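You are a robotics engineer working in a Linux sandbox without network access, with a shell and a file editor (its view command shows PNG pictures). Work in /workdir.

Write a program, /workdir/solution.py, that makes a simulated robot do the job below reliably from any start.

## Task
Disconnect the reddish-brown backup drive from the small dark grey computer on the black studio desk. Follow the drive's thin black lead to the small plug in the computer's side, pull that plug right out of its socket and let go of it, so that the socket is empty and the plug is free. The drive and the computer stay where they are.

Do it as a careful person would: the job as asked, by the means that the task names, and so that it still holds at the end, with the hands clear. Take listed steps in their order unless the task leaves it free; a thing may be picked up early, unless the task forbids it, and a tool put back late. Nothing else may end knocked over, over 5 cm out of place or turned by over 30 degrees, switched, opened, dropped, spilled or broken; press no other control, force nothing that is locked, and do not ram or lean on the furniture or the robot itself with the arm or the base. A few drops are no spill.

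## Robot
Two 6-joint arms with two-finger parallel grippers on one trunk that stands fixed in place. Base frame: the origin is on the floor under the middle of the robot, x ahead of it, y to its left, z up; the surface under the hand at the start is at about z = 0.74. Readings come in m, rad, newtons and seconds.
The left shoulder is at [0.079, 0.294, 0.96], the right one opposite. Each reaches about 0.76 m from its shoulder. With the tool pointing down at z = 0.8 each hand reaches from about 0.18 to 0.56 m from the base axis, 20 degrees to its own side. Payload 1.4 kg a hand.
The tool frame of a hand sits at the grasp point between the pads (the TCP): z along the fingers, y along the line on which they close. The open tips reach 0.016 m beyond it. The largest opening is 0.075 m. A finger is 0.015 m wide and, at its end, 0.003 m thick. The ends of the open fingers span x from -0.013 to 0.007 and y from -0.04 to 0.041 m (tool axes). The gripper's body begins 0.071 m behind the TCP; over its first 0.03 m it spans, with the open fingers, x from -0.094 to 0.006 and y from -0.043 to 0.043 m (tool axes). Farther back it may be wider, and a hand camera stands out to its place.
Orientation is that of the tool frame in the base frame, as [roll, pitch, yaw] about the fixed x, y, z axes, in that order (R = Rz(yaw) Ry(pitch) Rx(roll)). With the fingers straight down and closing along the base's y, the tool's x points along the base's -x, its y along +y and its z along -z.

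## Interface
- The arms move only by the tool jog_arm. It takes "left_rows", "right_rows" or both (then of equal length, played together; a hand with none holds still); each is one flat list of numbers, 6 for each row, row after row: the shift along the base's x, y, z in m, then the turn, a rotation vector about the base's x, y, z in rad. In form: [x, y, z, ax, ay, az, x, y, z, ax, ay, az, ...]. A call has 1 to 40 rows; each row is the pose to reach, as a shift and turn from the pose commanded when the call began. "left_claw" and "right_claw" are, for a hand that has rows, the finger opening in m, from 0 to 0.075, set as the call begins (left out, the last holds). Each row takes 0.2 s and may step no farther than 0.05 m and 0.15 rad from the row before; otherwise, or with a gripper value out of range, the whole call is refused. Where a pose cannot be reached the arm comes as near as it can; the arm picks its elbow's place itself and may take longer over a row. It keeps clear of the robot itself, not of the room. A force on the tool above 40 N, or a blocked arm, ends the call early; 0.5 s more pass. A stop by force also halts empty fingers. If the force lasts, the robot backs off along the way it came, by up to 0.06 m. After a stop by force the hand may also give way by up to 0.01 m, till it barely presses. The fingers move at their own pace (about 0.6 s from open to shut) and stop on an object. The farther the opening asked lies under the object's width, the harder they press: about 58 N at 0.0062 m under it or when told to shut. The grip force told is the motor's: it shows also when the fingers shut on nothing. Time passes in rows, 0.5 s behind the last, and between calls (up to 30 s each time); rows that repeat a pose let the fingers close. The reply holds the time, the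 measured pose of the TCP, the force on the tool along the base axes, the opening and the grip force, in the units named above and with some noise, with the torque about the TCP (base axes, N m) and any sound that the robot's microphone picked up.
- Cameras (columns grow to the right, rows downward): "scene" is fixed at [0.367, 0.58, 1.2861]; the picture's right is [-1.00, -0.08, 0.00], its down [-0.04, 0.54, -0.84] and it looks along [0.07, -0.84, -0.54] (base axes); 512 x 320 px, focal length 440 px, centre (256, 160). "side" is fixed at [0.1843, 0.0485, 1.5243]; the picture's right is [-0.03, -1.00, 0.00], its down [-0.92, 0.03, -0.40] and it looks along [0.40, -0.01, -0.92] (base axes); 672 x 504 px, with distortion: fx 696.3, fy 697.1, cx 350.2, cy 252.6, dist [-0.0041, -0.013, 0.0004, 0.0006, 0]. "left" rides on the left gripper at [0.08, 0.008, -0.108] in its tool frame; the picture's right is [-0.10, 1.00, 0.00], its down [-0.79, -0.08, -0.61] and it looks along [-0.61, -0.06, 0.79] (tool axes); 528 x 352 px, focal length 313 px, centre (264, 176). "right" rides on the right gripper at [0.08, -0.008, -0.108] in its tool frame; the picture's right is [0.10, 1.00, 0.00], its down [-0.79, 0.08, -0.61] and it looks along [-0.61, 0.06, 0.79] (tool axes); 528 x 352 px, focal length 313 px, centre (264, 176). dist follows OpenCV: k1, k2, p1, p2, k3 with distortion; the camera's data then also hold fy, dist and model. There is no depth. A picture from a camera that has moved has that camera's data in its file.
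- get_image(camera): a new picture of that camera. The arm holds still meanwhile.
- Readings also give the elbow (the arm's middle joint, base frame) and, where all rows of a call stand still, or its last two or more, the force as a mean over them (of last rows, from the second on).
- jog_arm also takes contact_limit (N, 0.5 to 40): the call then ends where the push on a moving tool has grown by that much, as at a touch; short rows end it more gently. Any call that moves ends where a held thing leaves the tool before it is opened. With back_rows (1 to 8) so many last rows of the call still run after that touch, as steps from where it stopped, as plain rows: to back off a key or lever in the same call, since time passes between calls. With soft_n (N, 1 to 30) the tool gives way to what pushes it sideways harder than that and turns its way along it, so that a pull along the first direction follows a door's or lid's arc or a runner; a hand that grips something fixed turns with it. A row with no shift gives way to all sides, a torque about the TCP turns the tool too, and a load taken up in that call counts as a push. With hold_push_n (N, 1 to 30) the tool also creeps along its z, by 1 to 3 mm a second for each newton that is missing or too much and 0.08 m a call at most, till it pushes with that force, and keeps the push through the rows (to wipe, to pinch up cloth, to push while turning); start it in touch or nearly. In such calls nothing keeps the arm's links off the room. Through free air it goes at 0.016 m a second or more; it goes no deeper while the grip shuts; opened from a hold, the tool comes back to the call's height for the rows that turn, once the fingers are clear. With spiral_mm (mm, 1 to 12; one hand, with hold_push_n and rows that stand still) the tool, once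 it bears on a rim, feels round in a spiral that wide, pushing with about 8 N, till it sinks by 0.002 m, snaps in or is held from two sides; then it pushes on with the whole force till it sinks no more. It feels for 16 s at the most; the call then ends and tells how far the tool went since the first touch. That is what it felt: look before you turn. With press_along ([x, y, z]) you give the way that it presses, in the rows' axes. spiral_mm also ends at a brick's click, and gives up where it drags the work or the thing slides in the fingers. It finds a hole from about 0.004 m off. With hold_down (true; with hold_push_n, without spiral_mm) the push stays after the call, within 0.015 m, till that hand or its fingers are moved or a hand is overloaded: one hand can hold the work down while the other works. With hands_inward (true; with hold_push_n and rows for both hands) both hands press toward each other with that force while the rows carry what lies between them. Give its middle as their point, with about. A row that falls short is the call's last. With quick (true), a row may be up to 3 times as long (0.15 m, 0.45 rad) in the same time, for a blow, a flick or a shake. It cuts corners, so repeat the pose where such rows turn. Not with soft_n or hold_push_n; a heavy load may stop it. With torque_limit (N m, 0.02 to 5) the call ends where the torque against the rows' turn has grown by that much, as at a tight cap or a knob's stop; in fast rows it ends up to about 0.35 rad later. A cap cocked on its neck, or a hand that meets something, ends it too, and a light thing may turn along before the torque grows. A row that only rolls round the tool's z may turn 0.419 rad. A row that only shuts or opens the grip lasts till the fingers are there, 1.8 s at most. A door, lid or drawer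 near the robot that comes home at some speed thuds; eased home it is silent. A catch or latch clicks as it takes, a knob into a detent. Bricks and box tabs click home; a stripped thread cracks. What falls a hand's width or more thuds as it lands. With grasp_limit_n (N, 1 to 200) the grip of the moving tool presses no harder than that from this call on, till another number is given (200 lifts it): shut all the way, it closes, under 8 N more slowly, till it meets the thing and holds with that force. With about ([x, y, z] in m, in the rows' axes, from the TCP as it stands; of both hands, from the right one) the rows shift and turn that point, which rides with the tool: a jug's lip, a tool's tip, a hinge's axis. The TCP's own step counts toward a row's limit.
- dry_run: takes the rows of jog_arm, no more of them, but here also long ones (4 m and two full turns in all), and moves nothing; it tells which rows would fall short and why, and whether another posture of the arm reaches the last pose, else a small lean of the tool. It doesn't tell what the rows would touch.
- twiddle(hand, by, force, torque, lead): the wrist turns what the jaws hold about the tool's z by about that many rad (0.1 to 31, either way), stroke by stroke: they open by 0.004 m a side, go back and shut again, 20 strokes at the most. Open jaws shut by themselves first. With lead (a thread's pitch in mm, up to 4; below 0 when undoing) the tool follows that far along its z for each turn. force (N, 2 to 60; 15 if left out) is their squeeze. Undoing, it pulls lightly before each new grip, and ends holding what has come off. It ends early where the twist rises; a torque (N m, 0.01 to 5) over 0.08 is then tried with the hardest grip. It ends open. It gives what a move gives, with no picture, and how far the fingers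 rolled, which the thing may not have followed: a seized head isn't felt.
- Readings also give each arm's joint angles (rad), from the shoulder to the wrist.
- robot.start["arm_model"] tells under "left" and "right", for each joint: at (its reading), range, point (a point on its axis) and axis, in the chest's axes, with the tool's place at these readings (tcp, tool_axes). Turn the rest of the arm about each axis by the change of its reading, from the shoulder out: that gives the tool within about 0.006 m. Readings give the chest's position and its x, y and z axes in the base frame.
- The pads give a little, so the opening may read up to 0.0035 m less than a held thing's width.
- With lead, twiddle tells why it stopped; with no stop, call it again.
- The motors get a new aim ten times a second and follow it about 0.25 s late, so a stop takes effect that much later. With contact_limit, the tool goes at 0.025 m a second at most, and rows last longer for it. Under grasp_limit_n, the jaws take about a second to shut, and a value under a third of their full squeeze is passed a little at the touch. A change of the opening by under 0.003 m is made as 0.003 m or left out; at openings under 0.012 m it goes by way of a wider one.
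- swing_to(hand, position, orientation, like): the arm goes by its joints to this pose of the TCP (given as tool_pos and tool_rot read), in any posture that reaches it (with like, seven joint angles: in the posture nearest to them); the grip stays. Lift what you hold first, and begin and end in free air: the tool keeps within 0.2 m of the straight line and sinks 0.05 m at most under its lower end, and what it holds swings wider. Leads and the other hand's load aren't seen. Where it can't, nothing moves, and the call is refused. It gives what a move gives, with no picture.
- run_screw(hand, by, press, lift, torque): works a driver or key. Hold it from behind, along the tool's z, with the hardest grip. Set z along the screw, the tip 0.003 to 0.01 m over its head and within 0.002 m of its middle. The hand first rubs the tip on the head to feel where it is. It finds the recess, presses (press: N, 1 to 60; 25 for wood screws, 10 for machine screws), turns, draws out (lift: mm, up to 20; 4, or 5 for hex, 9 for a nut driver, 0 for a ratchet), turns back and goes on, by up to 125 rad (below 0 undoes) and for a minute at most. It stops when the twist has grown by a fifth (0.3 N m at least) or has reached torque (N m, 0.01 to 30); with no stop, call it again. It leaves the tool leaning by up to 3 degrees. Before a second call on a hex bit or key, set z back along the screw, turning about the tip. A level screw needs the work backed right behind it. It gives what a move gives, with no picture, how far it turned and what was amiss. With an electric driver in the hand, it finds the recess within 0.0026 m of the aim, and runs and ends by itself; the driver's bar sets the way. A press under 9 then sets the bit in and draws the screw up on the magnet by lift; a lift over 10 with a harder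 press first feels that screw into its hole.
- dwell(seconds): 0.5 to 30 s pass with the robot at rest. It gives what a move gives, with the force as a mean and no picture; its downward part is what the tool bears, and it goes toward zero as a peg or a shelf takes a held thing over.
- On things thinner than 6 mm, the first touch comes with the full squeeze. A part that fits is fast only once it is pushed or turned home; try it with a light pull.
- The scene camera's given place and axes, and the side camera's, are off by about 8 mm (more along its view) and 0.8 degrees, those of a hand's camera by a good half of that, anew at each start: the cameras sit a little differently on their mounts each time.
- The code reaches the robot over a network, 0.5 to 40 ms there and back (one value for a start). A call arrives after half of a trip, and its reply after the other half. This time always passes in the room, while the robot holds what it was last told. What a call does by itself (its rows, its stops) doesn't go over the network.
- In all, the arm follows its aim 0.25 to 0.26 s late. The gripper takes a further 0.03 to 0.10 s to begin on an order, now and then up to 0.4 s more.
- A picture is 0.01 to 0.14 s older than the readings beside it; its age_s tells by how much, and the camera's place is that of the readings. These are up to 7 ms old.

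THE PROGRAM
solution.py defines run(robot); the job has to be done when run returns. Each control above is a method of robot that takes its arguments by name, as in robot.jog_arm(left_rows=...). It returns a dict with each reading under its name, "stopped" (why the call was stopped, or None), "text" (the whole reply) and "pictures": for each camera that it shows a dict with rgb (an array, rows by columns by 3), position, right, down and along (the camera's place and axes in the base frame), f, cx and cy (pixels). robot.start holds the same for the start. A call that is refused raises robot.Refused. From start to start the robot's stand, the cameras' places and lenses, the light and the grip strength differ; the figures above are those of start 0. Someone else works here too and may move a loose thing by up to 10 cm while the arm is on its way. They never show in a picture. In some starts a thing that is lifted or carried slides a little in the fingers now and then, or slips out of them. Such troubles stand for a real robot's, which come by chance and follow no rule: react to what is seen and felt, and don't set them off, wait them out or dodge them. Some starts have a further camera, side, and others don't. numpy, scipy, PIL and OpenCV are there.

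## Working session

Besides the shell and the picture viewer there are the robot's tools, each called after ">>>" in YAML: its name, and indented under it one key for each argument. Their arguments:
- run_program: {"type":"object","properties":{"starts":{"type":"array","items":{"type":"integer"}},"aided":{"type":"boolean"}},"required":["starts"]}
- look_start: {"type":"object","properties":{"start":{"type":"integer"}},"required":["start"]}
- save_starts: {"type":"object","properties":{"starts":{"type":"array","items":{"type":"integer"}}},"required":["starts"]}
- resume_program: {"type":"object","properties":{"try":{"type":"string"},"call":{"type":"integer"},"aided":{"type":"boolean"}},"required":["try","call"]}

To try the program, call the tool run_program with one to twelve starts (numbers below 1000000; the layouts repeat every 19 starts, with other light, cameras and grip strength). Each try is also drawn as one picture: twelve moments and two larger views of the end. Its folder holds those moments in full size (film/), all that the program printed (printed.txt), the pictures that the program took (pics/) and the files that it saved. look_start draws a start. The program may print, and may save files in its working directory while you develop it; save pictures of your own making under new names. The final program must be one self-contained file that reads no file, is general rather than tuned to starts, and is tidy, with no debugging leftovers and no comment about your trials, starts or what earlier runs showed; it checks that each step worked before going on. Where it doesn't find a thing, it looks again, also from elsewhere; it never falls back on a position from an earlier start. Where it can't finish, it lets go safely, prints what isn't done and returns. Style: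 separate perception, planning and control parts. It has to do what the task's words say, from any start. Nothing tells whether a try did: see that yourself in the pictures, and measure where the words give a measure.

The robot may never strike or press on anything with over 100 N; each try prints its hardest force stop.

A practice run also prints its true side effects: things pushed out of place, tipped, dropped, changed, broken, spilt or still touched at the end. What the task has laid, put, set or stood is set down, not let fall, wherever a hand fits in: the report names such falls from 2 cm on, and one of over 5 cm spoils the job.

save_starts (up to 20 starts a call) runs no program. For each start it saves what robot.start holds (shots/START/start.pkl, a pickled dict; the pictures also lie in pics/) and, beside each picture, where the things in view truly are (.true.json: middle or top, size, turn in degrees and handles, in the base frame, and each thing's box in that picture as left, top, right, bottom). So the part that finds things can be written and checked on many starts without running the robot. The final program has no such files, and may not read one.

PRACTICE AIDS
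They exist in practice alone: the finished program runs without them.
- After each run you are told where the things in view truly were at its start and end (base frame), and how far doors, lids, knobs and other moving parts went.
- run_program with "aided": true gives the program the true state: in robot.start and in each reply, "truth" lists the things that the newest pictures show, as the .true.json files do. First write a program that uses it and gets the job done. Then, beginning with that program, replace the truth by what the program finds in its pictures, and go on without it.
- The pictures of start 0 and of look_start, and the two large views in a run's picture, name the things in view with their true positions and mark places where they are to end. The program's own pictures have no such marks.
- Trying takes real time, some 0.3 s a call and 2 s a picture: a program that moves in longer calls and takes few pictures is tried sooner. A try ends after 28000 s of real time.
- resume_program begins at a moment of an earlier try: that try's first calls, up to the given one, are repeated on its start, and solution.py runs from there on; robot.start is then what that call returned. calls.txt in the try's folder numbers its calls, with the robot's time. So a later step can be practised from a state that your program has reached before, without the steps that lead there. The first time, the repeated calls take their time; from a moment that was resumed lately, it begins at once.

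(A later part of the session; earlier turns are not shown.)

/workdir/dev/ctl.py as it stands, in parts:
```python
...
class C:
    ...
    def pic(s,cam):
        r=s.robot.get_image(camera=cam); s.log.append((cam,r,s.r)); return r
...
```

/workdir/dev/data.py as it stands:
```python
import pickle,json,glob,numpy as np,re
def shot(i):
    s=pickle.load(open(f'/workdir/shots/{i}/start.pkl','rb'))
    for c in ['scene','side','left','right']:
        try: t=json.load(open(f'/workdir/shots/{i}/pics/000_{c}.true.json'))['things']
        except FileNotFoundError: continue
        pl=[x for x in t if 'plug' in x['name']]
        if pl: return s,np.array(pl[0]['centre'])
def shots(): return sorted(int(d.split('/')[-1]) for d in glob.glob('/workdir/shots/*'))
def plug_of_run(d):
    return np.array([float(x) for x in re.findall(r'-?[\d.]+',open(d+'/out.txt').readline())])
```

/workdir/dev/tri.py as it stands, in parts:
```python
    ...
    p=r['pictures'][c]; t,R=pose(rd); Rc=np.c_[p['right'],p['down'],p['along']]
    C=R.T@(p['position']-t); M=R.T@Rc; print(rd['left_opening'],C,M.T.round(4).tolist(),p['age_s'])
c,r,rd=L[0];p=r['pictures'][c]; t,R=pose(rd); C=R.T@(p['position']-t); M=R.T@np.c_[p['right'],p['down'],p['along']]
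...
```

```bash
cd /workdir; mkdir -p src; cat > src/0_head.py <<'E'
"""Pull the backup drive's plug out of the computer's side and leave it on the desk.

Perception  fits edge models of the drive, the computer, the plug and the fingers to pictures.
Planning    turns what was found into tool poses and joint paths for the left arm.
Control     moves the arm, checks every step and recovers where one did not work.

Lengths are in metres and angles in radians.
"""
from dataclasses import dataclass

import cv2
import numpy as np
from scipy.optimize import least_squares
from scipy.spatial.transform import Rotation

DESK_Z = 0.74
COMPUTER_SIZE = np.array([0.200, 0.230, 0.115])
DRIVE_SIZE = np.array([0.060, 0.170, 0.115])
PLUG_SIZE = np.array([0.016, 0.030, 0.008])
BEZEL_DEPTH = 0.002
TONGUE_LENGTH = 0.012


class Trouble(Exception):
    """A step did not work."""


@dataclass
class Pose:
    """A rigid transform. Both parts may carry a leading batch axis."""
    rot: np.ndarray
    pos: np.ndarray

    def __matmul__(self, other):
        return Pose(self.rot @ other.rot, (self.rot @ other.pos[..., None])[..., 0] + self.pos)

    def __getitem__(self, index):
        return Pose(self.rot[index], self.pos[index])

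    def inverse(self):
        return Pose(self.rot.T, -self.rot.T @ self.pos)

    def apply(self, points):
        return points @ np.swapaxes(self.rot, -1, -2) + self.pos[..., None, :]

    def shifted(self, shift):
        return Pose(self.rot, self.pos + shift)

    def step_to(self, other):
        """Shift and rotation vector, in the parent's axes, that lead to the other pose."""
        return np.r_[other.pos - self.pos, Rotation.from_matrix(other.rot @ self.rot.T).as_rotvec()]

    def stepped(self, step):
        return Pose(turn(step[..., 3:]) @ self.rot, self.pos + step[..., :3])


def turn(rotation_vector):
    return Rotation.from_rotvec(rotation_vector).as_matrix()


def at(position):
    return Pose(np.eye(3), np.asarray(position, float))


def grid(*axes):
    return np.stack(np.meshgrid(*axes, indexing="ij"), -1).reshape(-1, len(axes))

E
cat > src/1_perc.py <<'E'

# ======================================================================================
# Perception
#
# The computer's frame lies at the foot of the middle of its socket side: x runs along
# that side, y points out of it and z up. The socket's frame has the same axes.
# ======================================================================================

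class Picture:
    """A camera picture, with maps of its edges, bright spots and reddish-brown parts."""

    def __init__(self, data):
        axes = np.array([data["right"], data["down"], data["along"]], float).T
        self.camera = Pose(Rotation.from_matrix(axes).as_matrix(), np.array(data["position"], float))
        self.focal = np.array([data["f"], data.get("fy", data["f"])])
        self.centre = np.array([data["cx"], data["cy"]]) - 0.5
        self.radial = np.array(data.get("dist", [0.0, 0.0]))[:2]
        self.rgb = np.asarray(data["rgb"], np.float32)
        self.light = np.log(self.rgb.mean(axis=2) + 12)
        self.shown = np.ones(self.light.shape, np.float32)
        self.maps = {}

    def project(self, points):
        """Pixels of points given in the camera's frame."""
        flat = points[..., :2] / np.maximum(points[..., 2:], 0.01)
        if self.radial.any():
            r2 = np.minimum((flat ** 2).sum(axis=-1, keepdims=True), 1.0)
            flat = flat * (1 + self.radial[0] * r2 + self.radial[1] * r2 ** 2)
        return (flat * self.focal + self.centre).astype(np.float32)

    def hide(self, points):
        """Leave out the part of the picture that these points (camera frame) enclose."""
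        outline = cv2.convexHull(np.round(self.project(points)).astype(np.int32))
        cv2.fillConvexPoly(self.shown, outline, 0)
        cv2.polylines(self.shown, [outline], True, 0, 7)
        self.maps.clear()

    def edges(self, blur):
        """Edge direction as a double-angle vector, its length saturating above the grain."""
        if "edges" not in self.maps:
            smooth = blurred(self.light, 0.9)
            gx, gy = (cv2.Sobel(smooth, cv2.CV_32F, *order) for order in ((1, 0), (0, 1)))
            power = gx ** 2 + gy ** 2
            scale = self.shown / (power + 6 * np.median(power) + 1e-4)
            self.maps["edges"] = np.dstack([(gx ** 2 - gy ** 2) * scale, 2 * gx * gy * scale])
        if ("edges", blur) not in self.maps:
            self.maps["edges", blur] = blurred(self.maps["edges"], blur)
        return self.maps["edges", blur]

    def spots(self, radius, blur):
        """How much each pixel looks like the middle of a bright spot of that radius."""
        key = ("spots", radius, blur)
        if key not in self.maps:
            smooth = blurred(self.light, radius)
            xx, yy, xy = (cv2.Sobel(smooth, cv2.CV_32F, *order) / 4 for order in ((2, 0), (0, 2), (1, 1)))
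            peak = np.maximum(-(xx + yy) / 2 - np.hypot((xx - yy) / 2, xy), 0) * radius ** 2
            reach = 2 * int(blur) - 1
            peak = self.shown * peak / (peak + 0.08)
            self.maps[key] = blurred(cv2.dilate(peak, np.ones((max(reach, 1),) * 2)), blur)
        return self.maps[key]

    def reddish(self):
        """0 to 1: red over green without the yellow of wood or carpet, the colour cast removed."""
        colour = np.log(blurred(self.rgb, 1.5) + 6)
        dark = self.light < np.percentile(self.light, 60)
        red, blue = (colour[..., k] - colour[..., 1] for k in (0, 2))
        red, blue = red - np.median(red[dark]), blue - np.median(blue[dark])
        return np.clip((np.minimum(red, red + 1.5 * blue) - 0.04) / 0.07, 0, 1).astype(np.float32)


def blurred(image, sigma):
    return cv2.GaussianBlur(image, (0, 0), sigma)


def sample(image, pixels):
    return cv2.remap(image, pixels, None, cv2.INTER_LINEAR, borderMode=cv2.BORDER_CONSTANT)


class Shape:
    """An edge model: weighted points on straight edges, and bright screw heads."""
    SCREW_RADIUS = 0.0022

    def __init__(self, edges, screws=(), screw_weight=0.0):
        """Each edge is (start, end, number of points, weight)."""
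        self.edges, self.screw_weight = list(edges), screw_weight
        self.screws = np.array(screws, float).reshape(-1, 3)
        points, ways, weights = [], [], []
        for start, end, count, weight in self.edges:
            span = np.subtract(end, start)
            points.append(start + span * (np.arange(count)[:, None] + 0.5) / count)
            ways.append(np.tile(span / np.linalg.norm(span), (count, 1)))
            weights.append(np.full(count, weight / count))
        self.points, self.ways, self.weights = (np.concatenate(v) for v in (points, ways, weights))

    def joined(self, other, offset):
        moved = [(start + offset, end + offset, count, weight) for start, end, count, weight in other.edges]
        return Shape(self.edges + moved, self.screws, self.screw_weight)

    def score(self, picture, poses, blur):
        """How well the shape fits the picture at each of these poses (camera frame), at most 1."""
        parts = [self._score(picture, poses[k:k + 4000], blur) for k in range(0, len(poses.pos), 4000)]
        return np.concatenate(parts) / (self.weights.sum() + self.screw_weight * len(self.screws))

    def _score(self, picture, poses, blur):
        pixels = picture.project(poses.apply(self.points))
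        dx, dy = np.moveaxis(picture.project(poses.apply(self.points + 0.002 * self.ways)) - pixels, -1, 0)
        seen = sample(picture.edges(blur), pixels)
        match = (seen[..., 0] * (dy ** 2 - dx ** 2) - seen[..., 1] * 2 * dx * dy) / (dx ** 2 + dy ** 2 + 1e-3)
        total = match @ self.weights
        for screw in np.moveaxis(poses.apply(self.screws), 1, 0):
            radius = np.clip(picture.focal[0] * self.SCREW_RADIUS / np.median(screw[:, 2]), 1.5, 8)
            spots = picture.spots(round(2 * radius) / 2, blur)
            total += self.screw_weight * sample(spots, picture.project(screw)[:, None])[:, 0]
        return total


def computer_shape():
    half, depth, top = COMPUTER_SIZE * (0.5, 1, 1) - 0.001
    edges = [((-half, -0.001, top), (half, -0.001, top), 30, 3.0),
             ((-half, -0.001, 0.001), (half, -0.001, 0.001), 24, 1.5)]
    for x in (-half, half):
        edges += [((x, -0.001, 0.004), (x, -0.001, top - 0.004), 14, 1.5),
                  ((x, -0.005, top), (x, -0.5 * depth, top), 14, 1.0)]
    return Shape(edges, [(x, 0.001, 0.104) for x in (-0.089, 0.089)], screw_weight=2.0)


def plug_shape():
    half, rear, top = PLUG_SIZE * (0.5, 1, 0.5) + (0, BEZEL_DEPTH, 0)
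    edges = [((x, 0.004, top), (x, rear, top), 10, 1.5) for x in (-half, half)]
    edges += [((-half, rear, top), (half, rear, top), 6, 1.0),
              ((-half, 0.001, top + 0.001), (half, 0.001, top + 0.001), 8, 1.0)]
    return Shape(edges)


def fit(picture, shape, guess, pivot, spread, seeds=6000):
    """The pose (camera frame) near the guess at which the shape fits best, and its score.

    The shape is shifted, and turned about the pivot, by about spread (six standard
    deviations in the camera's axes). The best random poses then climb on ever sharper maps.
    """
    rng = np.random.default_rng(0)
    about = guess @ at(pivot)
    size = np.sqrt(((shape.points - pivot) ** 2).sum(axis=1).mean())
    pixel = about.pos[2] / picture.focal[0]
    stride = pixel * np.array([1, 1, about.pos[2] / size, 2 / size, 2 / size, 1 / size])

    def poses(steps):
        return about.stepped(steps) @ at(-pivot)

    def merit(steps, blur):
        return shape.score(picture, poses(steps), blur) - 0.004 * ((steps / spread) ** 2).sum(axis=1)

    steps = rng.normal(size=(seeds, 6)) * spread
    for blur, keep, rounds in ((4.0, 40, 5), (2.0, 10, 6), (1.0, 3, 10)):
        steps = steps[np.argsort(-merit(steps, blur))[:keep]]
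        for k in range(rounds):
            reach = np.minimum(stride * blur * 0.78 ** k, spread / 2)
            tries = steps[:, None] + rng.normal(size=(keep, 1000 // keep, 6)) * reach
            tries[:, 0] = steps
            steps = tries[np.arange(keep), merit(tries.reshape(-1, 6), blur).reshape(keep, -1).argmax(axis=1)]
    best = poses(steps[[merit(steps, 1.0).argmax()]])
    return best[0], float(shape.score(picture, best, 1.0)[0])


def level_poses(places, height):
    """Upright poses at that height for rows of (x, y, yaw)."""
    return Pose(turn(places[:, 2:] * (0, 0, 1)), np.c_[places[:, :2], np.full(len(places), height)])


def find_drive(pictures):
    """Where (x, y) a reddish-brown box of the drive's size stands at the computer's height."""
    places = grid(np.arange(0.25, 0.85, 0.015), np.arange(-0.55, 0.35, 0.015), np.radians([-30, -15, 0, 15, 30]))
    poses = level_poses(places, DESK_Z + COMPUTER_SIZE[2] + DRIVE_SIZE[2] / 2)
    body = grid([-0.35, 0.35], [-0.42, -0.14, 0.14, 0.42], [-0.4, 0, 0.4]) * DRIVE_SIZE
    total = np.zeros(len(places))
    for picture in pictures:
        pixels = picture.project((picture.camera.inverse() @ poses).apply(body))
        total += sample(picture.reddish(), pixels).mean(axis=1)
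    best = total.argmax()
    return places[best, :2], total[best]


def find_computer(picture, drive):
    """The pose (base frame) of the computer that carries the drive, and its score."""
    shape = computer_shape()
    offsets = grid(np.arange(-0.10, 0.101, 0.007), np.arange(0.05, 0.201, 0.007), np.radians(np.arange(-40, 41, 4)))
    poses = level_poses(offsets + np.r_[drive, 0], DESK_Z)
    seen = picture.camera.inverse() @ poses
    guess = seen[shape.score(picture, seen, 2.0).argmax()]
    pose, score = fit(picture, shape, guess, SIDE_MIDDLE, np.array([0.006, 0.006, 0.012, 0.02, 0.02, 0.02]), 1000)
    return picture.camera @ pose, score


def find_socket(picture, computer):
    """The place of the plugged-in socket on the computer (pose in the camera's frame), and its score."""
    places = grid(np.arange(-0.085, 0.085, 0.001), [0.0], np.arange(0.012, 0.100, 0.001))
    scores = plug_shape().score(picture, computer @ Pose(np.tile(np.eye(3), (len(places), 1, 1)), places), 1.0)
    return places[scores.argmax()], float(scores.max())


SIDE_MIDDLE = COMPUTER_SIZE * (0, 0, 0.7)
E
cat > dev/lib.py <<'E'
import sys,glob
sys.path.insert(0,'/workdir/dev')
from data import *
for _f in sorted(glob.glob('/workdir/src/[0-9]_*.py')): exec(compile(open(_f).read(),_f,'exec'))
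np.set_printoptions(suppress=True,precision=1,linewidth=200)
def canvas(pic,k=1,g=0.6):
    a=(255*(pic.rgb[...,::-1]/255.)**g).astype(np.uint8); return cv2.resize(a,None,fx=k,fy=k,interpolation=cv2.INTER_CUBIC)
def draw(im,pic,shape,pose,k=1,col=(0,255,0)):
    for u in pic.project(pose.apply(shape.points)): cv2.circle(im,tuple(np.round((u+.5)*k-.5).astype(int).tolist()),1 if k>1 else 0,col,-1)
    for u in pic.project(pose.apply(shape.screws)): cv2.circle(im,tuple(np.round((u+.5)*k-.5).astype(int).tolist()),2,(0,0,255),1)
def tile(ims,cols,out='/workdir/dev/m.png'):
    h=max(i.shape[0] for i in ims);w=max(i.shape[1] for i in ims)
    ims=[cv2.copyMakeBorder(i,0,h-i.shape[0],0,w-i.shape[1],0) for i in ims]
    while len(ims)%cols: ims.append(ims[0]*0)
    cv2.imwrite(out,np.vstack([np.hstack(ims[i:i+cols]) for i in range(0,len(ims),cols)]))
def toolpose(r): return Pose(Rotation.from_euler('xyz',r['left_tool_rot']).as_matrix(),np.array(r['left_tool_pos']))
SOCK=np.array([-0.035,0,0.05])
def truecomp(P): return at(P-SOCK-(0,0.017,0))
E
cat > dev/t_coarse.py <<'E'
from lib import *; import time
for i in shots():
    s,P=shot(i); T=truecomp(P); t0=time.time()
    pics=[Picture(s['pictures'][c]) for c in ('scene','side') if c in s['pictures']]
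    d,ds=find_drive(pics); d1,ds1=find_drive(pics[:1]); D=P[:2]+(0.075,-0.152)
    o=f'{i} drive {(d-D)*1000} {ds:.2f} | {(d1-D)*1000} {ds1:.2f}'
    for p,dd in zip(pics,(d1,d)):
        c,sc=find_computer(p,dd); e=T.step_to(c); o+=f' || {e[:3]*1000} {np.degrees(e[5]):.1f} s={sc:.2f}'
    print(o,f'{time.time()-t0:.1f}s')
E
cd dev; python3 t_coarse.py
```

```text
0 drive [0. 5.] 1.46 | [-15. -25.] 0.94 || [-14.2  -8.7   0.9] -0.3 s=0.44 || [-3.2  1.5 -8.2] 1.1 s=0.52 0.9s
1 drive [ 0. -5.] 1.31 | [ 0. -5.] 0.86 || [ -0.9 -10.2  -1.8] 0.3 s=0.47 || [  1.7  -9.5 -10.4] -0.2 s=0.44 0.9s
2 drive [ 5. -5.] 1.34 | [-25.  40.] 0.87 || [-10.5 -11.4 -10. ] 1.0 s=0.39 || [ 3.1 -0.3 -6.1] 1.4 s=0.45 0.9s
3 drive [15.  5.] 1.49 | [ 0. 20.] 0.74 || [  6.9 -26.1  -3.8] 4.2 s=0.41 || [  6.6  -1.6 -13.8] -0.3 s=0.42 0.8s
4 drive [15. -5.] 1.32 | [15. 40.] 0.76 || [16.5 -9.4 -0.2] 1.0 s=0.42 || [-2.1 -2.8 -7. ] -0.0 s=0.45 0.8s
5 drive [ 5. 10.] 1.43 | [-10.  10.] 0.92 || [-3.1  9.8 -0.5] 1.1 s=0.33 || [ 6.9  7.7 -6.6] 1.6 s=0.39 0.9s
6 drive [0. 5.] 1.19 | [-15.  35.] 0.36 || [13.1 -2.9 -3.6] -2.3 s=0.38 || [-3.6 10.2 -4.9] 0.4 s=0.43 0.9s
7 drive [-15.  -5.] 1.14 | [ 0. 10.] 0.68 || [ 5.7 -3.6  0.8] -4.7 s=0.40 || [  0.9   2.5 -11. ] 0.3 s=0.34 0.9s
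8 drive [ 5. -5.] 1.28 | [-10.  40.] 0.84 || [-11.9  -1.6  -2.1] 0.4 s=0.21 || [  2.9 -10.1 -11.2] 1.4 s=0.42 0.9s
9 drive [0. 5.] 1.40 | [ 0. 65.] 0.50 || [ -6.   -4.7 -17.8] -1.5 s=0.42 || [  3.3  -1.  -11.7] 0.9 s=0.37 0.9s
10 drive [ 0. -5.] 1.86 | [ 0. -5.] 0.90 || [ -4.6  -1.8 -11.8] 0.5 s=0.43 || [ -1.8   6.2 -11.6] 0.1 s=0.40 0.8s
11 drive [ 5. 10.] 1.59 | [ 5. -5.] 0.87 || [ -1.8 -13.4  -6.5] 0.7 s=0.41 || [ 2.   0.3 -8.4] 1.2 s=0.38 0.8s
12 drive [-15.  10.] 1.44 | [-15. -20.] 0.90 || [-18.4 -13.9   4.1] -0.2 s=0.44 || [  0.2  -6.6 -13.8] 0.2 s=0.45 0.9s
13 drive [ 5. -5.] 1.81 | [ 5. -5.] 0.93 || [  3.8 -14.8  -4.4] 0.8 s=0.42 || [ 9.9 -5.9 -5.2] 1.2 s=0.39 1.0s
14 drive [-25.  -5.] 1.23 | [-25.  40.] 0.70 || [-15.7  -1.1  -8.6] -8.5 s=0.29 || [-13.1  -5.9  -9.6] -0.2 s=0.42 0.8s
15 drive [ 5. 70.] 0.97 | [35. 10.] 0.77 || [-4.3 -0.3  4. ] 0.1 s=0.31 || [  4.4   4.3 -12.6] -0.4 s=0.46 0.9s
16 drive [20. -5.] 1.01 | [-10.  70.] 0.43 || [-12.  -10.1 -16.9] 0.4 s=0.48 || [ 60.9 -51.   -1.8] -1.0 s=0.28 0.9s
17 drive [ 5. -5.] 1.46 | [  5. -50.] 0.88 || [ -2.7 -14.8  -1.2] 0.2 s=0.47 || [  6.9   3.  -15.7] 0.3 s=0.41 0.8s
18 drive [ 5. 10.] 1.19 | [ 5. 10.] 0.74 || [  1.9 -27.5  -7.3] 1.1 s=0.44 || [  8.5 -10.5 -19.4] -0.2 s=0.42 0.9s
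19 drive [ 0. 35.] 1.47 | [ 0. 65.] 0.82 || [-7.2 18.9 -6.2] 1.2 s=0.23 || [-6.7 -6.3 -8.4] 1.8 s=0.46 0.8s
20 drive [15. -5.] 1.34 | [45. 10.] 0.75 || [ 19.2 -17.5 -12.4] -0.4 s=0.38 || [  3.2  -4.7 -31.2] 0.2 s=0.50 0.9s
21 drive [20. -5.] 1.15 | [ 20. -50.] 0.87 || [ 12.7 -23.5  -5.2] 1.6 s=0.34 || [ 5.6 -9.7 -5.1] 1.0 s=0.48 1.0s
22 drive [15.  5.] 1.71 | [ 15. -10.] 0.89 || [ 6.1 -4.5  1. ] 0.6 s=0.36 || [ -4.5  11.7 -14.3] 0.2 s=0.45 0.9s
23 drive [15. -5.] 1.68 | [15. -5.] 0.89 || [  8.9 -20.6 -11.6] 1.4 s=0.50 || [  8.8 -10.5 -18.9] 1.3 s=0.38 0.9s
24 drive [ 5. -5.] 0.99 | [ 5. 55.] 0.34 || [ 3.  -7.7  0.9] -0.2 s=0.42 || [-60.1  -7.1   0.2] 11.2 s=0.26 0.8s
25 drive [  0. -10.] 1.63 | [ 15. -10.] 0.86 || [ 1.7  0.2 -1.2] 0.7 s=0.29 || [ -2.4  -5.3 -12.9] 1.6 s=0.38 0.8s
26 drive [ 0. -5.] 1.63 | [-15.  -5.] 0.91 || [-13.5  -0.4   4. ] -2.6 s=0.33 || [ -2.1 -14.8  -1.7] 0.8 s=0.51 0.9s
27 drive [50. 10.] 0.99 | [50. 10.] 0.61 || [-2.8 19.4 -6.1] -0.3 s=0.32 || [ 34.  -75.6 -11.2] 20.1 s=0.30 0.9s
28 drive [30.  5.] 0.88 | [-15.   5.] 0.34 || [  3.8 -10.5 -12.1] -1.6 s=0.35 || [ -2.6   1.6 -14.9] 0.1 s=0.38 0.9s
29 drive [ 0. 10.] 1.34 | [ 0. -5.] 0.85 || [ -0.5 -14.6   2.5] -2.1 s=0.36 || [ -3.6 -20.1  13. ] -11.7 s=0.26 0.9s
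30 drive [ 5. -5.] 0.80 | [ 5. -5.] 0.56 || [13.6 -4.9  1.2] -3.0 s=0.42 || [  0.8   5.2 -15.2] 0.3 s=0.31 0.9s
31 drive [ 0. -5.] 1.62 | [ 0. -5.] 0.82 || [ -4.1  -6.2 -11.2] 0.9 s=0.50 || [  2.9  -8.3 -11.7] 0.0 s=0.45 0.9s
32 drive [20. -5.] 1.11 | [ 20. -20.] 0.90 || [10.7 -7.4  0. ] 0.9 s=0.47 || [  0.   -2.3 -12.4] -0.2 s=0.42 0.9s
33 drive [ 35. -35.] 1.53 | [ 35. -50.] 0.96 || [ 22.2 -11.8   8.6] -3.2 s=0.27 || [-0.5 -3.7 -9. ] 1.1 s=0.38 0.9s
34 drive [20. 55.] 0.62 | [-25.  40.] 0.37 || [ 4.1  1.2 -4.6] -3.1 s=0.42 || [12.2 -5.1 -8.3] 1.2 s=0.42 0.8s
35 drive [ 5. 10.] 1.37 | [-25.  10.] 0.90 || [-18.1   3.  -11. ] 0.4 s=0.40 || [-11.8  -6.3  -7.9] 0.4 s=0.37 0.9s
36 drive [-10.  55.] 0.55 | [-10.  55.] 0.55 || [  1.4  -3.1 -12.9] -3.6 s=0.41 || [  2.5   1.9 -14.4] -0.1 s=0.28 0.9s
37 drive [ 5. -5.] 1.19 | [ 5. -5.] 0.87 || [-58.3  11.2  -9.9] -15.8 s=0.26 || [  5.8   5.7 -12.4] 0.4 s=0.36 0.8s
38 drive [0. 5.] 1.56 | [0. 5.] 0.69 || [ 4.3 -2.6 -9.4] 0.4 s=0.39 || [ 9.9 -5.7 -4.7] 0.6 s=0.44 0.8s
39 drive [ 0. 10.] 1.69 | [ 0. 10.] 0.84 || [ -1.8 -12.4   1.4] 0.1 s=0.29 || [  6.5  -0.9 -10.5] 1.5 s=0.41 0.8s
```

```bash
cd /workdir/dev; cat > t_survey.py <<'E'
from lib import *; import time
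ims=[]
for d in sorted(glob.glob('../runs/006_*')):
    L=pickle.load(open(d+'/log.pkl','rb')); P=plug_of_run(d); T=truecomp(P)
    pic=Picture(L[0][1]['pictures']['left']); t0=time.time()
    pose,sc=fit(pic,computer_shape(),pic.camera.inverse()@T,SIDE_MIDDLE,np.array([.025,.025,.02,.07,.07,.07]),20000)
    so,ss=find_socket(pic,pose)
    e=T.step_to(pic.camera@pose)
    print(d[-7:],e[:3]*1000,np.degrees(e[3:]),f'{sc:.2f}',so*1000,f'{ss:.2f} {time.time()-t0:.1f}s')
    im=canvas(pic,2); draw(im,pic,computer_shape(),pose,2); draw(im,pic,plug_shape(),pose@at(so),2,(0,255,255)); ims.append(im[:360,:760])
tile(ims[:6],2)
E
python3 t_survey.py
```

```text
start10 [-4.9  1.6 -3.6] [ 1.9  6.  -0.2] 0.51 [-37.   0.  49.] 0.62 0.4s
start11 [ 1.  -8.1 -3.3] [ 2.  -3.4 -0.7] 0.51 [-36.   0.  48.] 0.56 0.4s
start12 [ 2.8 -8.5  0.6] [1.4 2.2 0.1] 0.49 [-36.   0.  48.] 0.61 0.4s
_start3 [  7.3 -10.1 -12.3] [-0.9  0.7  3. ] 0.46 [-37.   0.  41.] 0.56 0.4s
_start4 [  4.   -0.9 -13.3] [ 5.  -1.2 -1.1] 0.54 [-37.   0.  47.] 0.62 0.4s
_start5 [ 1.5 -7.1 12.4] [ 1.  -4.6 -1.7] 0.52 [-37.   0.  47.] 0.59 0.4s
_start6 [ -2.9  -2.  -13.6] [ 4.2 -0.8 -1.4] 0.52 [-36.   0.  47.] 0.48 0.4s
_start7 [-0.3 -6.1 -2.2] [ 2.8 -2.9 -1.6] 0.49 [-36.   0.  48.] 0.57 0.4s
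_start8 [  5.2   4.1 -13.8] [ 5.   3.  -0.9] 0.53 [-37.   0.  48.] 0.59 0.4s
_start9 [ -3.8  -2.9 -12.3] [0.6 5.9 0.4] 0.52 [-37.   0.  48.] 0.56 0.4s
```

View /workdir/dev/m.png

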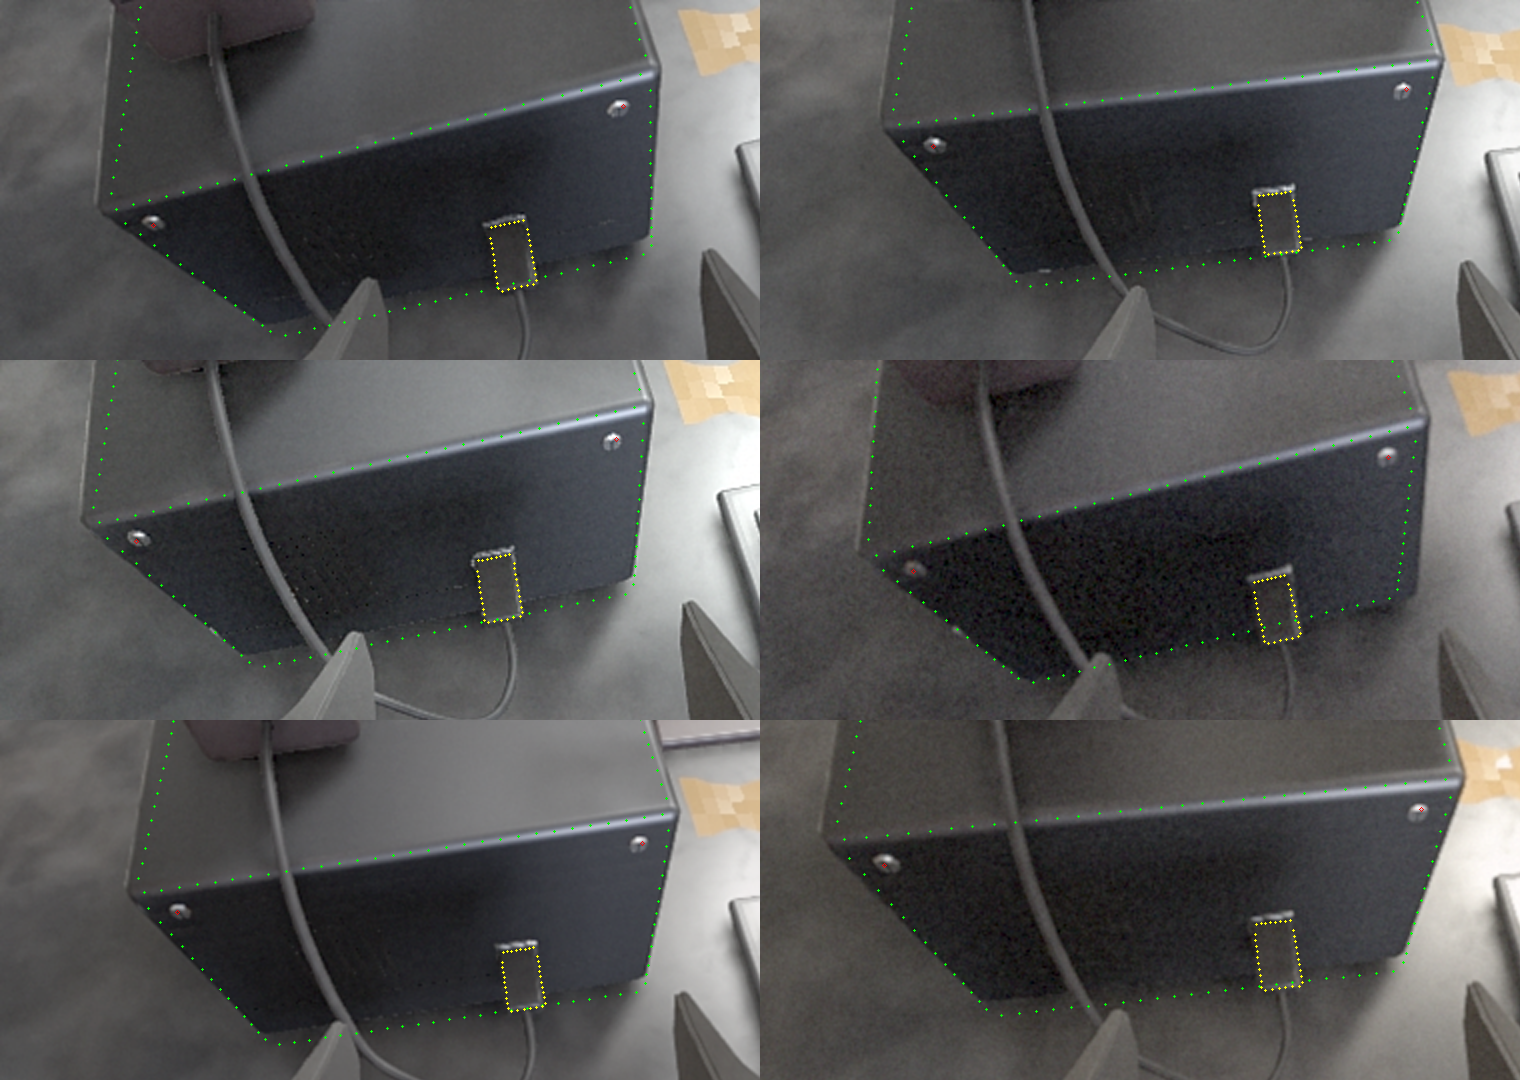

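```bash
cd /workdir/dev; cat > calib.py <<'E'
from lib import *; from scipy.optimize import minimize
np.set_printoptions(precision=2)
def mk(q):
    sx,sz,sy,bz,ti,hw,rear,phw,bez,bezw=np.array(q)/1000
    top=0.115-ti
    e=[((-hw,-ti,top),(hw,-ti,top),30,3.0),((-hw,-0.001,bz),(hw,-0.001,bz),24,1.5)]
    for x in(-1,1): e+=[((x*hw,-0.001,bz+0.003),(x*hw,-0.001,top-0.004),14,1.5),((x*hw,-0.005,0.114),(x*hw,-0.115,0.114),14,1.0)]
    pe=[((x*phw,0.004,0.004),(x*phw,rear,0.004),10,1.5) for x in(-1,1)]+[((-phw,rear,0.004),(phw,rear,0.004),6,1.0),((-phw,bez,0.005),(phw,bez,0.005),8,1.0)]
    return Shape(e,[(x*sx,sy,sz) for x in(-1,1)],2.0).joined(Shape(pe),SOCK)
q=np.array([87,103,1,5,1,99.5,32,8,1,0.]); free=[0,1,3,4,6,7,8]
V=[]
for d in sorted(glob.glob('../runs/006_*')):
    L=pickle.load(open(d+'/log.pkl','rb')); T=truecomp(plug_of_run(d))
    for k in (0,2,3):
        pic=Picture(L[k][1]['pictures']['left'])
        g=pic.camera.inverse()@(T if k==0 else B)
        pose,sc=fit(pic,mk(q),g,SIDE_MIDDLE,np.array([.025,.025,.02,.07,.07,.07])*(1 if k==0 else 0.3),20000); B=pic.camera@pose
        V.append([pic,pose])
for i in range(0,40,2):
    s,P=shot(i); pic=Picture(s['pictures']['scene'])
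    pose,sc=fit(pic,mk(q),pic.camera.inverse()@truecomp(P),SIDE_MIDDLE,np.array([.012,.012,.01,.015,.015,.015]),20000)
    if sc>0.42: V.append([pic,pose])
print(len(V))
S=np.array([1e-3]*3+[1e-2]*3)
def P6(pose,x): return ((pose@at(SIDE_MIDDLE)).stepped(np.atleast_2d(x)*S))@at(-SIDE_MIDDLE)
for it in range(8):
    bl=1.5 if it<4 else 1.0
    sh=mk(q)
    for v in V:
        def fg(x):
            X=np.r_[[x],x+0.15*np.eye(6),x-0.15*np.eye(6)]; s=-100*sh.score(v[0],P6(v[1],X),bl); return s[0],(s[1:7]-s[7:])/0.3
        r=minimize(fg,np.zeros(6),jac=True,method='BFGS',options=dict(maxiter=25)); v[1]=P6(v[1],r.x)[0]
    def f(x):
        qq=q.copy(); qq[free]=x; s=mk(qq); return -100*np.mean([s.score(v[0],P6(v[1],np.zeros(6)),bl)[0] for v in V])
    r=minimize(f,q[free],method='BFGS',options=dict(eps=0.1,maxiter=10)); q[free]=r.x; print(q,r.fun)
ims=[]
for pic,pose in V[:6]:
    im=canvas(pic,2); draw(im,pic,mk(q),pose,2); ims.append(im[:400,:900])
tile(ims,2)
E
python3 calib.py
```

```text
37
[ 85.91 104.31   1.     5.02   0.63  99.5   33.13   7.17   0.48   0.  ] -46.953376918772875
[ 85.54 105.12   1.     5.01   0.51  99.5   33.02   7.14   0.32   0.  ] -48.191191677530455
[ 85.33 105.77   1.     5.01   0.51  99.5   32.89   7.13   0.17   0.  ] -48.693799650120994
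[ 85.28 105.92   1.     5.05   0.74  99.5   32.79   7.14   0.05   0.  ] -49.02410231227884
[ 85.19 106.12   1.     5.12   0.91  99.5   32.82   7.2   -0.17   0.  ] -55.07091879335739
[ 85.08 106.41   1.     5.28   1.08  99.5   32.82   7.22  -0.19   0.  ] -55.21926787635718
[ 85.08 106.41   1.     5.28   1.08  99.5   32.82   7.22  -0.19   0.  ] -55.324077760983684
[ 85.08 106.41   1.     5.28   1.08  99.5   32.82   7.22  -0.19   0.  ] -55.331974242357404
```

View /workdir/dev/m.png

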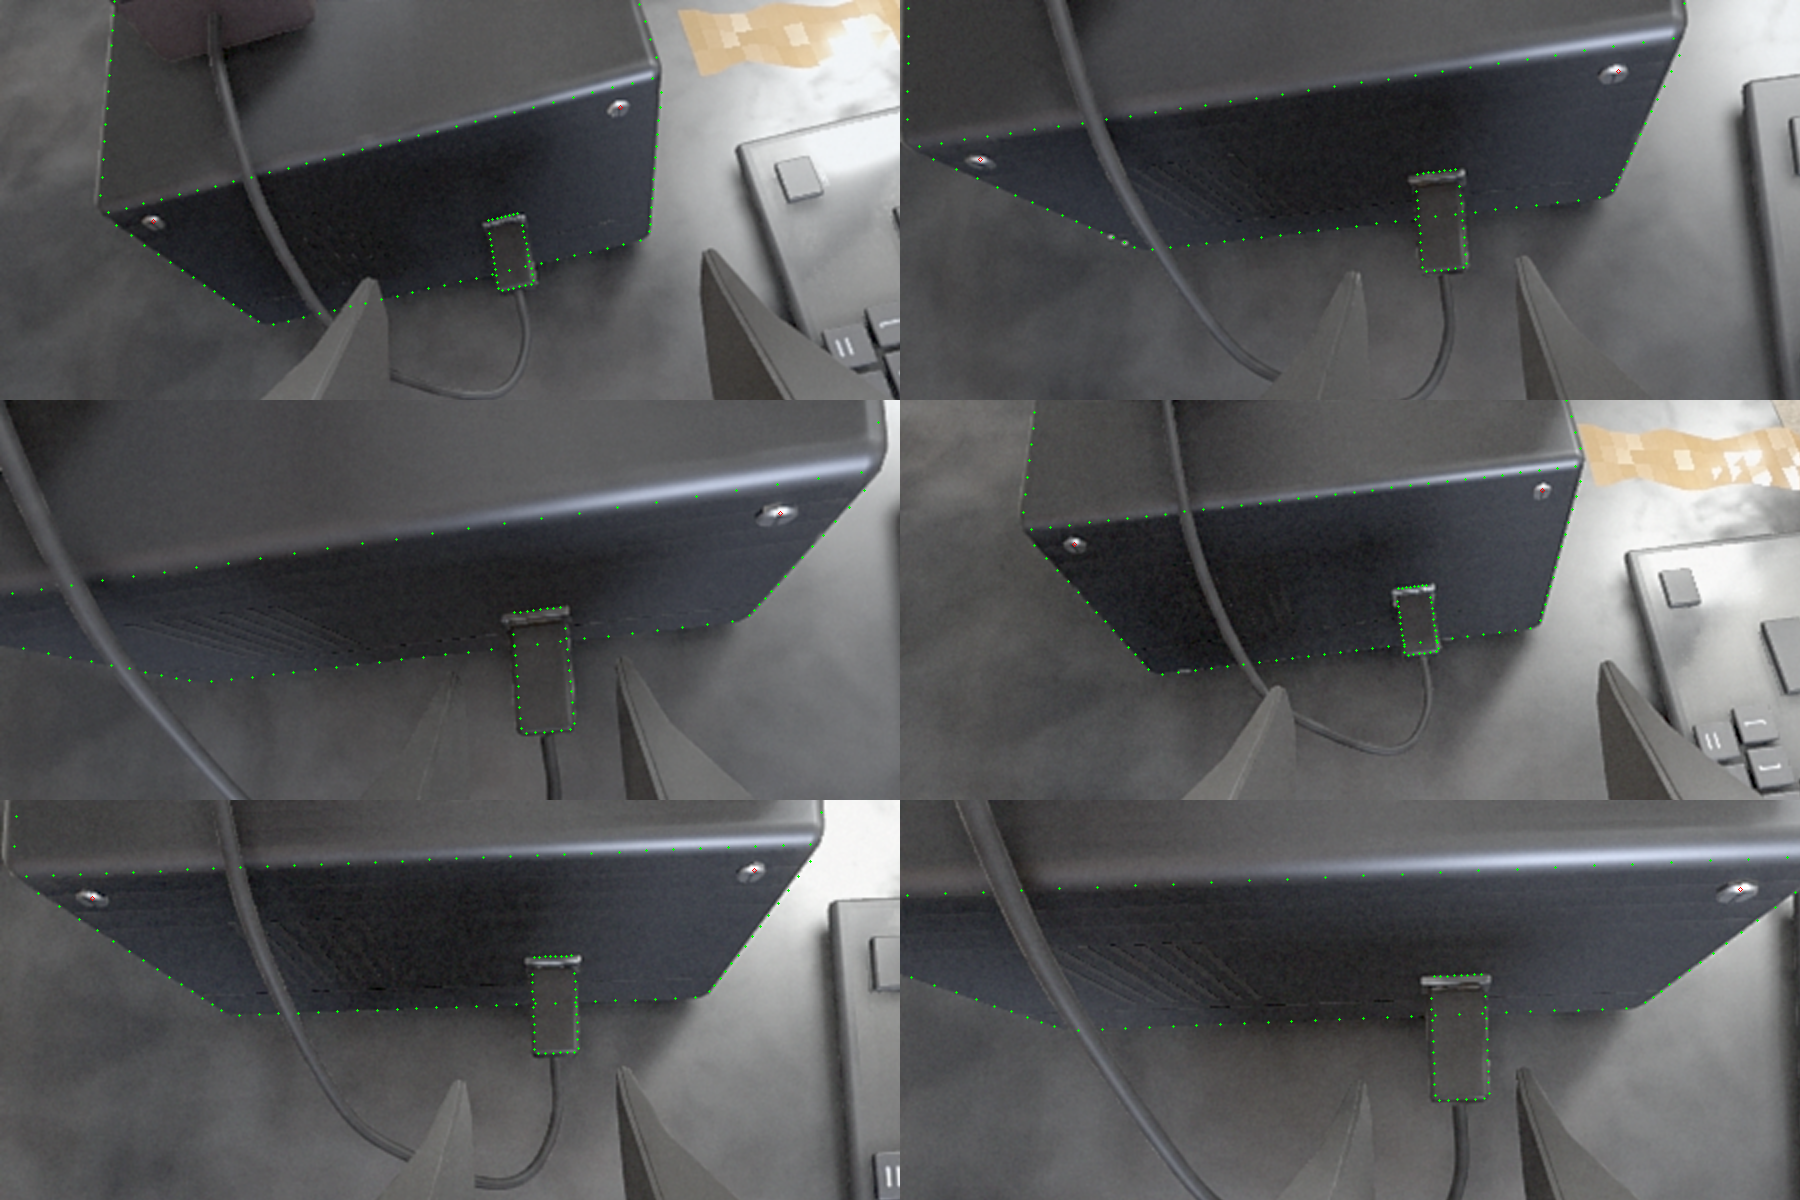

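```bash
cd /workdir; python3 - <<'E'
s=open('src/1_perc.py').read()
a=s.index('def computer_shape'); b=s.index('def fit(')
s=s[:a]+'''def computer_shape():
    """The socket side's outline (the case stands on feet), its two screws and the top's side edges."""
    half, foot, top = COMPUTER_SIZE[0] / 2 - 0.0005, 0.0053, COMPUTER_SIZE[2] - 0.001
    edges = [((-half, -0.001, top), (half, -0.001, top), 30, 3.0),
             ((-half, -0.001, foot), (half, -0.001, foot), 24, 1.5)]
    for x in (-half, half):
        edges += [((x, -0.001, foot + 0.003), (x, -0.001, top - 0.004), 14, 1.5),
                  ((x, -0.005, top), (x, -COMPUTER_SIZE[1] / 2, top), 14, 1.0)]
    return Shape(edges, [(x, 0.001, 0.1064) for x in (-0.085, 0.085)], screw_weight=2.0)


def plug_shape():
    """The seated plug's top face and the top of the socket's bezel, in the socket's frame."""
    half, rear, top = PLUG_SIZE * (0.45, 1, 0.5) + (0, BEZEL_DEPTH + 0.0008, 0)
    edges = [((x, 0.004, top), (x, rear, top), 10, 1.5) for x in (-half, half)]
    edges += [((-half, rear, top), (half, rear, top), 6, 1.0),
              ((-half, 0.0, top + 0.001), (half, 0.0, top + 0.001), 8, 1.0)]
    return Shape(edges)


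'''+s[b:]
open('src/1_perc.py','w').write(s)
E
cd dev; cat > calibf.py <<'E'
from lib import *; from scipy.optimize import minimize
np.set_printoptions(precision=2)
# vertices (x, y outward, z) mm
names=['tipi','tipo','knee','oc','ii','ib','ik','ifar','g0','g1']
q0=np.array([[6.3,0.3,14],[6.3,2.8,13.5],[6,7.5,-14.5],[6,22.2,-52],[6,1.5,5],[6,4.5,-60],[-6.3,0.3,16],[-32,1.5,-18],[6,3,-54.5],[-6,3,-54.5]],float)
E_=[(0,1,3,0.7),(1,2,10,1),(2,3,14,1),(4,5,14,1),(0,6,5,0.7),(6,7,12,1),(8,9,6,0.5)]
def mk(q,w):
    q=q.reshape(-1,3)/1000; e=[]
    for s in(-1,1):
        v=(q+(0,w/2,0))*(1,s,1); e+=[(v[a],v[b],n,k) for a,b,n,k in E_]
    return Shape(e)
V=[]
def add(items):
    pics=[(Picture(p),r['left_opening']) for p,r in items]; pic,w=pics[0]
    g=pic.camera.inverse()@toolpose(items[0][1])
    pose,sc=fit(pic,mk(q0,w),g,np.zeros(3),np.array([.004,.004,.004,.012,.012,.012]),6000)
    V.append([pics,g,pose])
for d in sorted(glob.glob('../runs/006_*')):
    L=pickle.load(open(d+'/log.pkl','rb')); add([(L[k][1]['pictures']['left'],L[k][2]) for k in (0,1,2)])
for i in [0,1,2]+list(range(13,40)):
    s,P=shot(i); add([(s['pictures']['left'],s)])
S=np.array([1e-3]*3+[1e-2]*3)
q=q0.ravel().copy()
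def P6(pose,x): return pose.stepped(np.atleast_2d(x)*S)
def camerr(v): 
    a,b=v[1].inverse(),v[2].inverse(); return a.step_to(b)
for it in range(8):
    bl=1.5 if it<3 else 1.0
    for v in V:
        shs=[mk(q,w) for _,w in v[0]]
        def fg(x):
            X=np.r_[[x],x+0.1*np.eye(6),x-0.1*np.eye(6)]; P=P6(v[2],X)
            s=-100*np.mean([sh.score(p,P,bl) for sh,(p,_) in zip(shs,v[0])],axis=0)
            r=Rotation.from_matrix(P.rot@v[1].rot.T).as_rotvec(); s=s+0.3*((r/0.008)**2).sum(1)
            return s[0],(s[1:7]-s[7:])/0.2
        r=minimize(fg,np.zeros(6),jac=True,method='BFGS',options=dict(maxiter=25)); v[2]=P6(v[2],r.x)[0]
    def f(x):
        c={}; tot=[]
        for v in V:
            for p,w in v[0]:
                w=round(w,3)
                if w not in c: c[w]=mk(x,w)
                tot.append(c[w].score(p,P6(v[2],np.zeros(6)),bl)[0])
        return -100*np.mean(tot)+0.02*((x-q0.ravel())**2).sum()
    r=minimize(f,q,method='BFGS',options=dict(eps=0.05,maxiter=6)); q=r.x
    E=np.array([camerr(v) for v in V])*np.r_[[1000]*3,[57.3]*3]; print(r.fun,E.mean(0),E.std(0))
print(dict(zip(names,np.round(q.reshape(-1,3),1).tolist())))
T=np.array([(v[1].inverse()@v[2]).pos for v in V])*1000; print('tcp shift',T.mean(0),T.std(0),np.abs(T).max(0))
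print(np.array([mk(q,v[0][0][1]).score(v[0][0][0],P6(v[2],np.zeros(6)),1.0)[0] for v in V]))
ims=[]
for v in V[0:12:2]:
    pic,w=v[0][len(ims)%len(v[0])]; im=canvas(pic,2); draw(im,pic,mk(q,w),v[2],2); ims.append(im[240:640,100:1000])
tile(ims,2)
E
time python3 calibf.py
```

```text
-44.47518700138965 [-0.64 -0.69 -2.38  0.    0.52  0.05] [2.68 2.56 2.95 0.22 0.19 0.23]
-46.205209256922494 [-0.22 -0.87 -1.54 -0.03  0.21  0.02] [2.75 2.6  3.1  0.22 0.2  0.19]
-46.25055718627104 [-0.15 -0.94 -1.49 -0.04  0.17 -0.01] [2.78 2.58 3.1  0.23 0.18 0.18]
-55.08369678968261 [-0.12 -0.96 -1.42 -0.05  0.14 -0.01] [2.78 2.57 3.13 0.25 0.2  0.2 ]
-55.111283005063946 [-0.12 -0.99 -1.42 -0.06  0.14 -0.02] [2.77 2.57 3.13 0.26 0.2  0.21]
-55.1132143445804 [-0.12 -1.   -1.42 -0.06  0.14 -0.02] [2.77 2.57 3.13 0.26 0.2  0.21]
-55.11442209048916 [-0.12 -1.   -1.42 -0.06  0.14 -0.02] [2.77 2.57 3.13 0.26 0.2  0.21]
-55.11484416293454 [-0.12 -1.   -1.42 -0.06  0.14 -0.02] [2.77 2.57 3.13 0.26 0.2  0.21]
{'tipi': [5.6, -0.2, 13.8], 'tipo': [6.2, 2.1, 13.9], 'knee': [6.1, 7.4, -13.9], 'oc': [6.1, 23.0, -51.7], 'ii': [5.4, -0.3, 4.6], 'ib': [6.3, 4.0, -60.1], 'ik': [-6.6, 0.1, 15.7], 'ifar': [-32.4, 0.4, -17.8], 'g0': [5.2, 3.1, -55.6], 'g1': [-6.3, 3.4, -55.8]}
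tcp shift [-0.14  0.86  1.22] [2.8  2.66 3.14] [6.33 7.92 7.3 ]
[0.76 0.69 0.72 0.57 0.72 0.68 0.65 0.68 0.75 0.77 0.51 0.45 0.46 0.42 0.46 0.55 0.46 0.49 0.48 0.42 0.4  0.51 0.43 0.56 0.53 0.41 0.45 0.56 0.56 0.44 0.43 0.32 0.48 0.52 0.51 0.51 0.59 0.53 0.57
 0.43]
real	0m53.507s
user	0m57.223s
sys	0m0.843s
```

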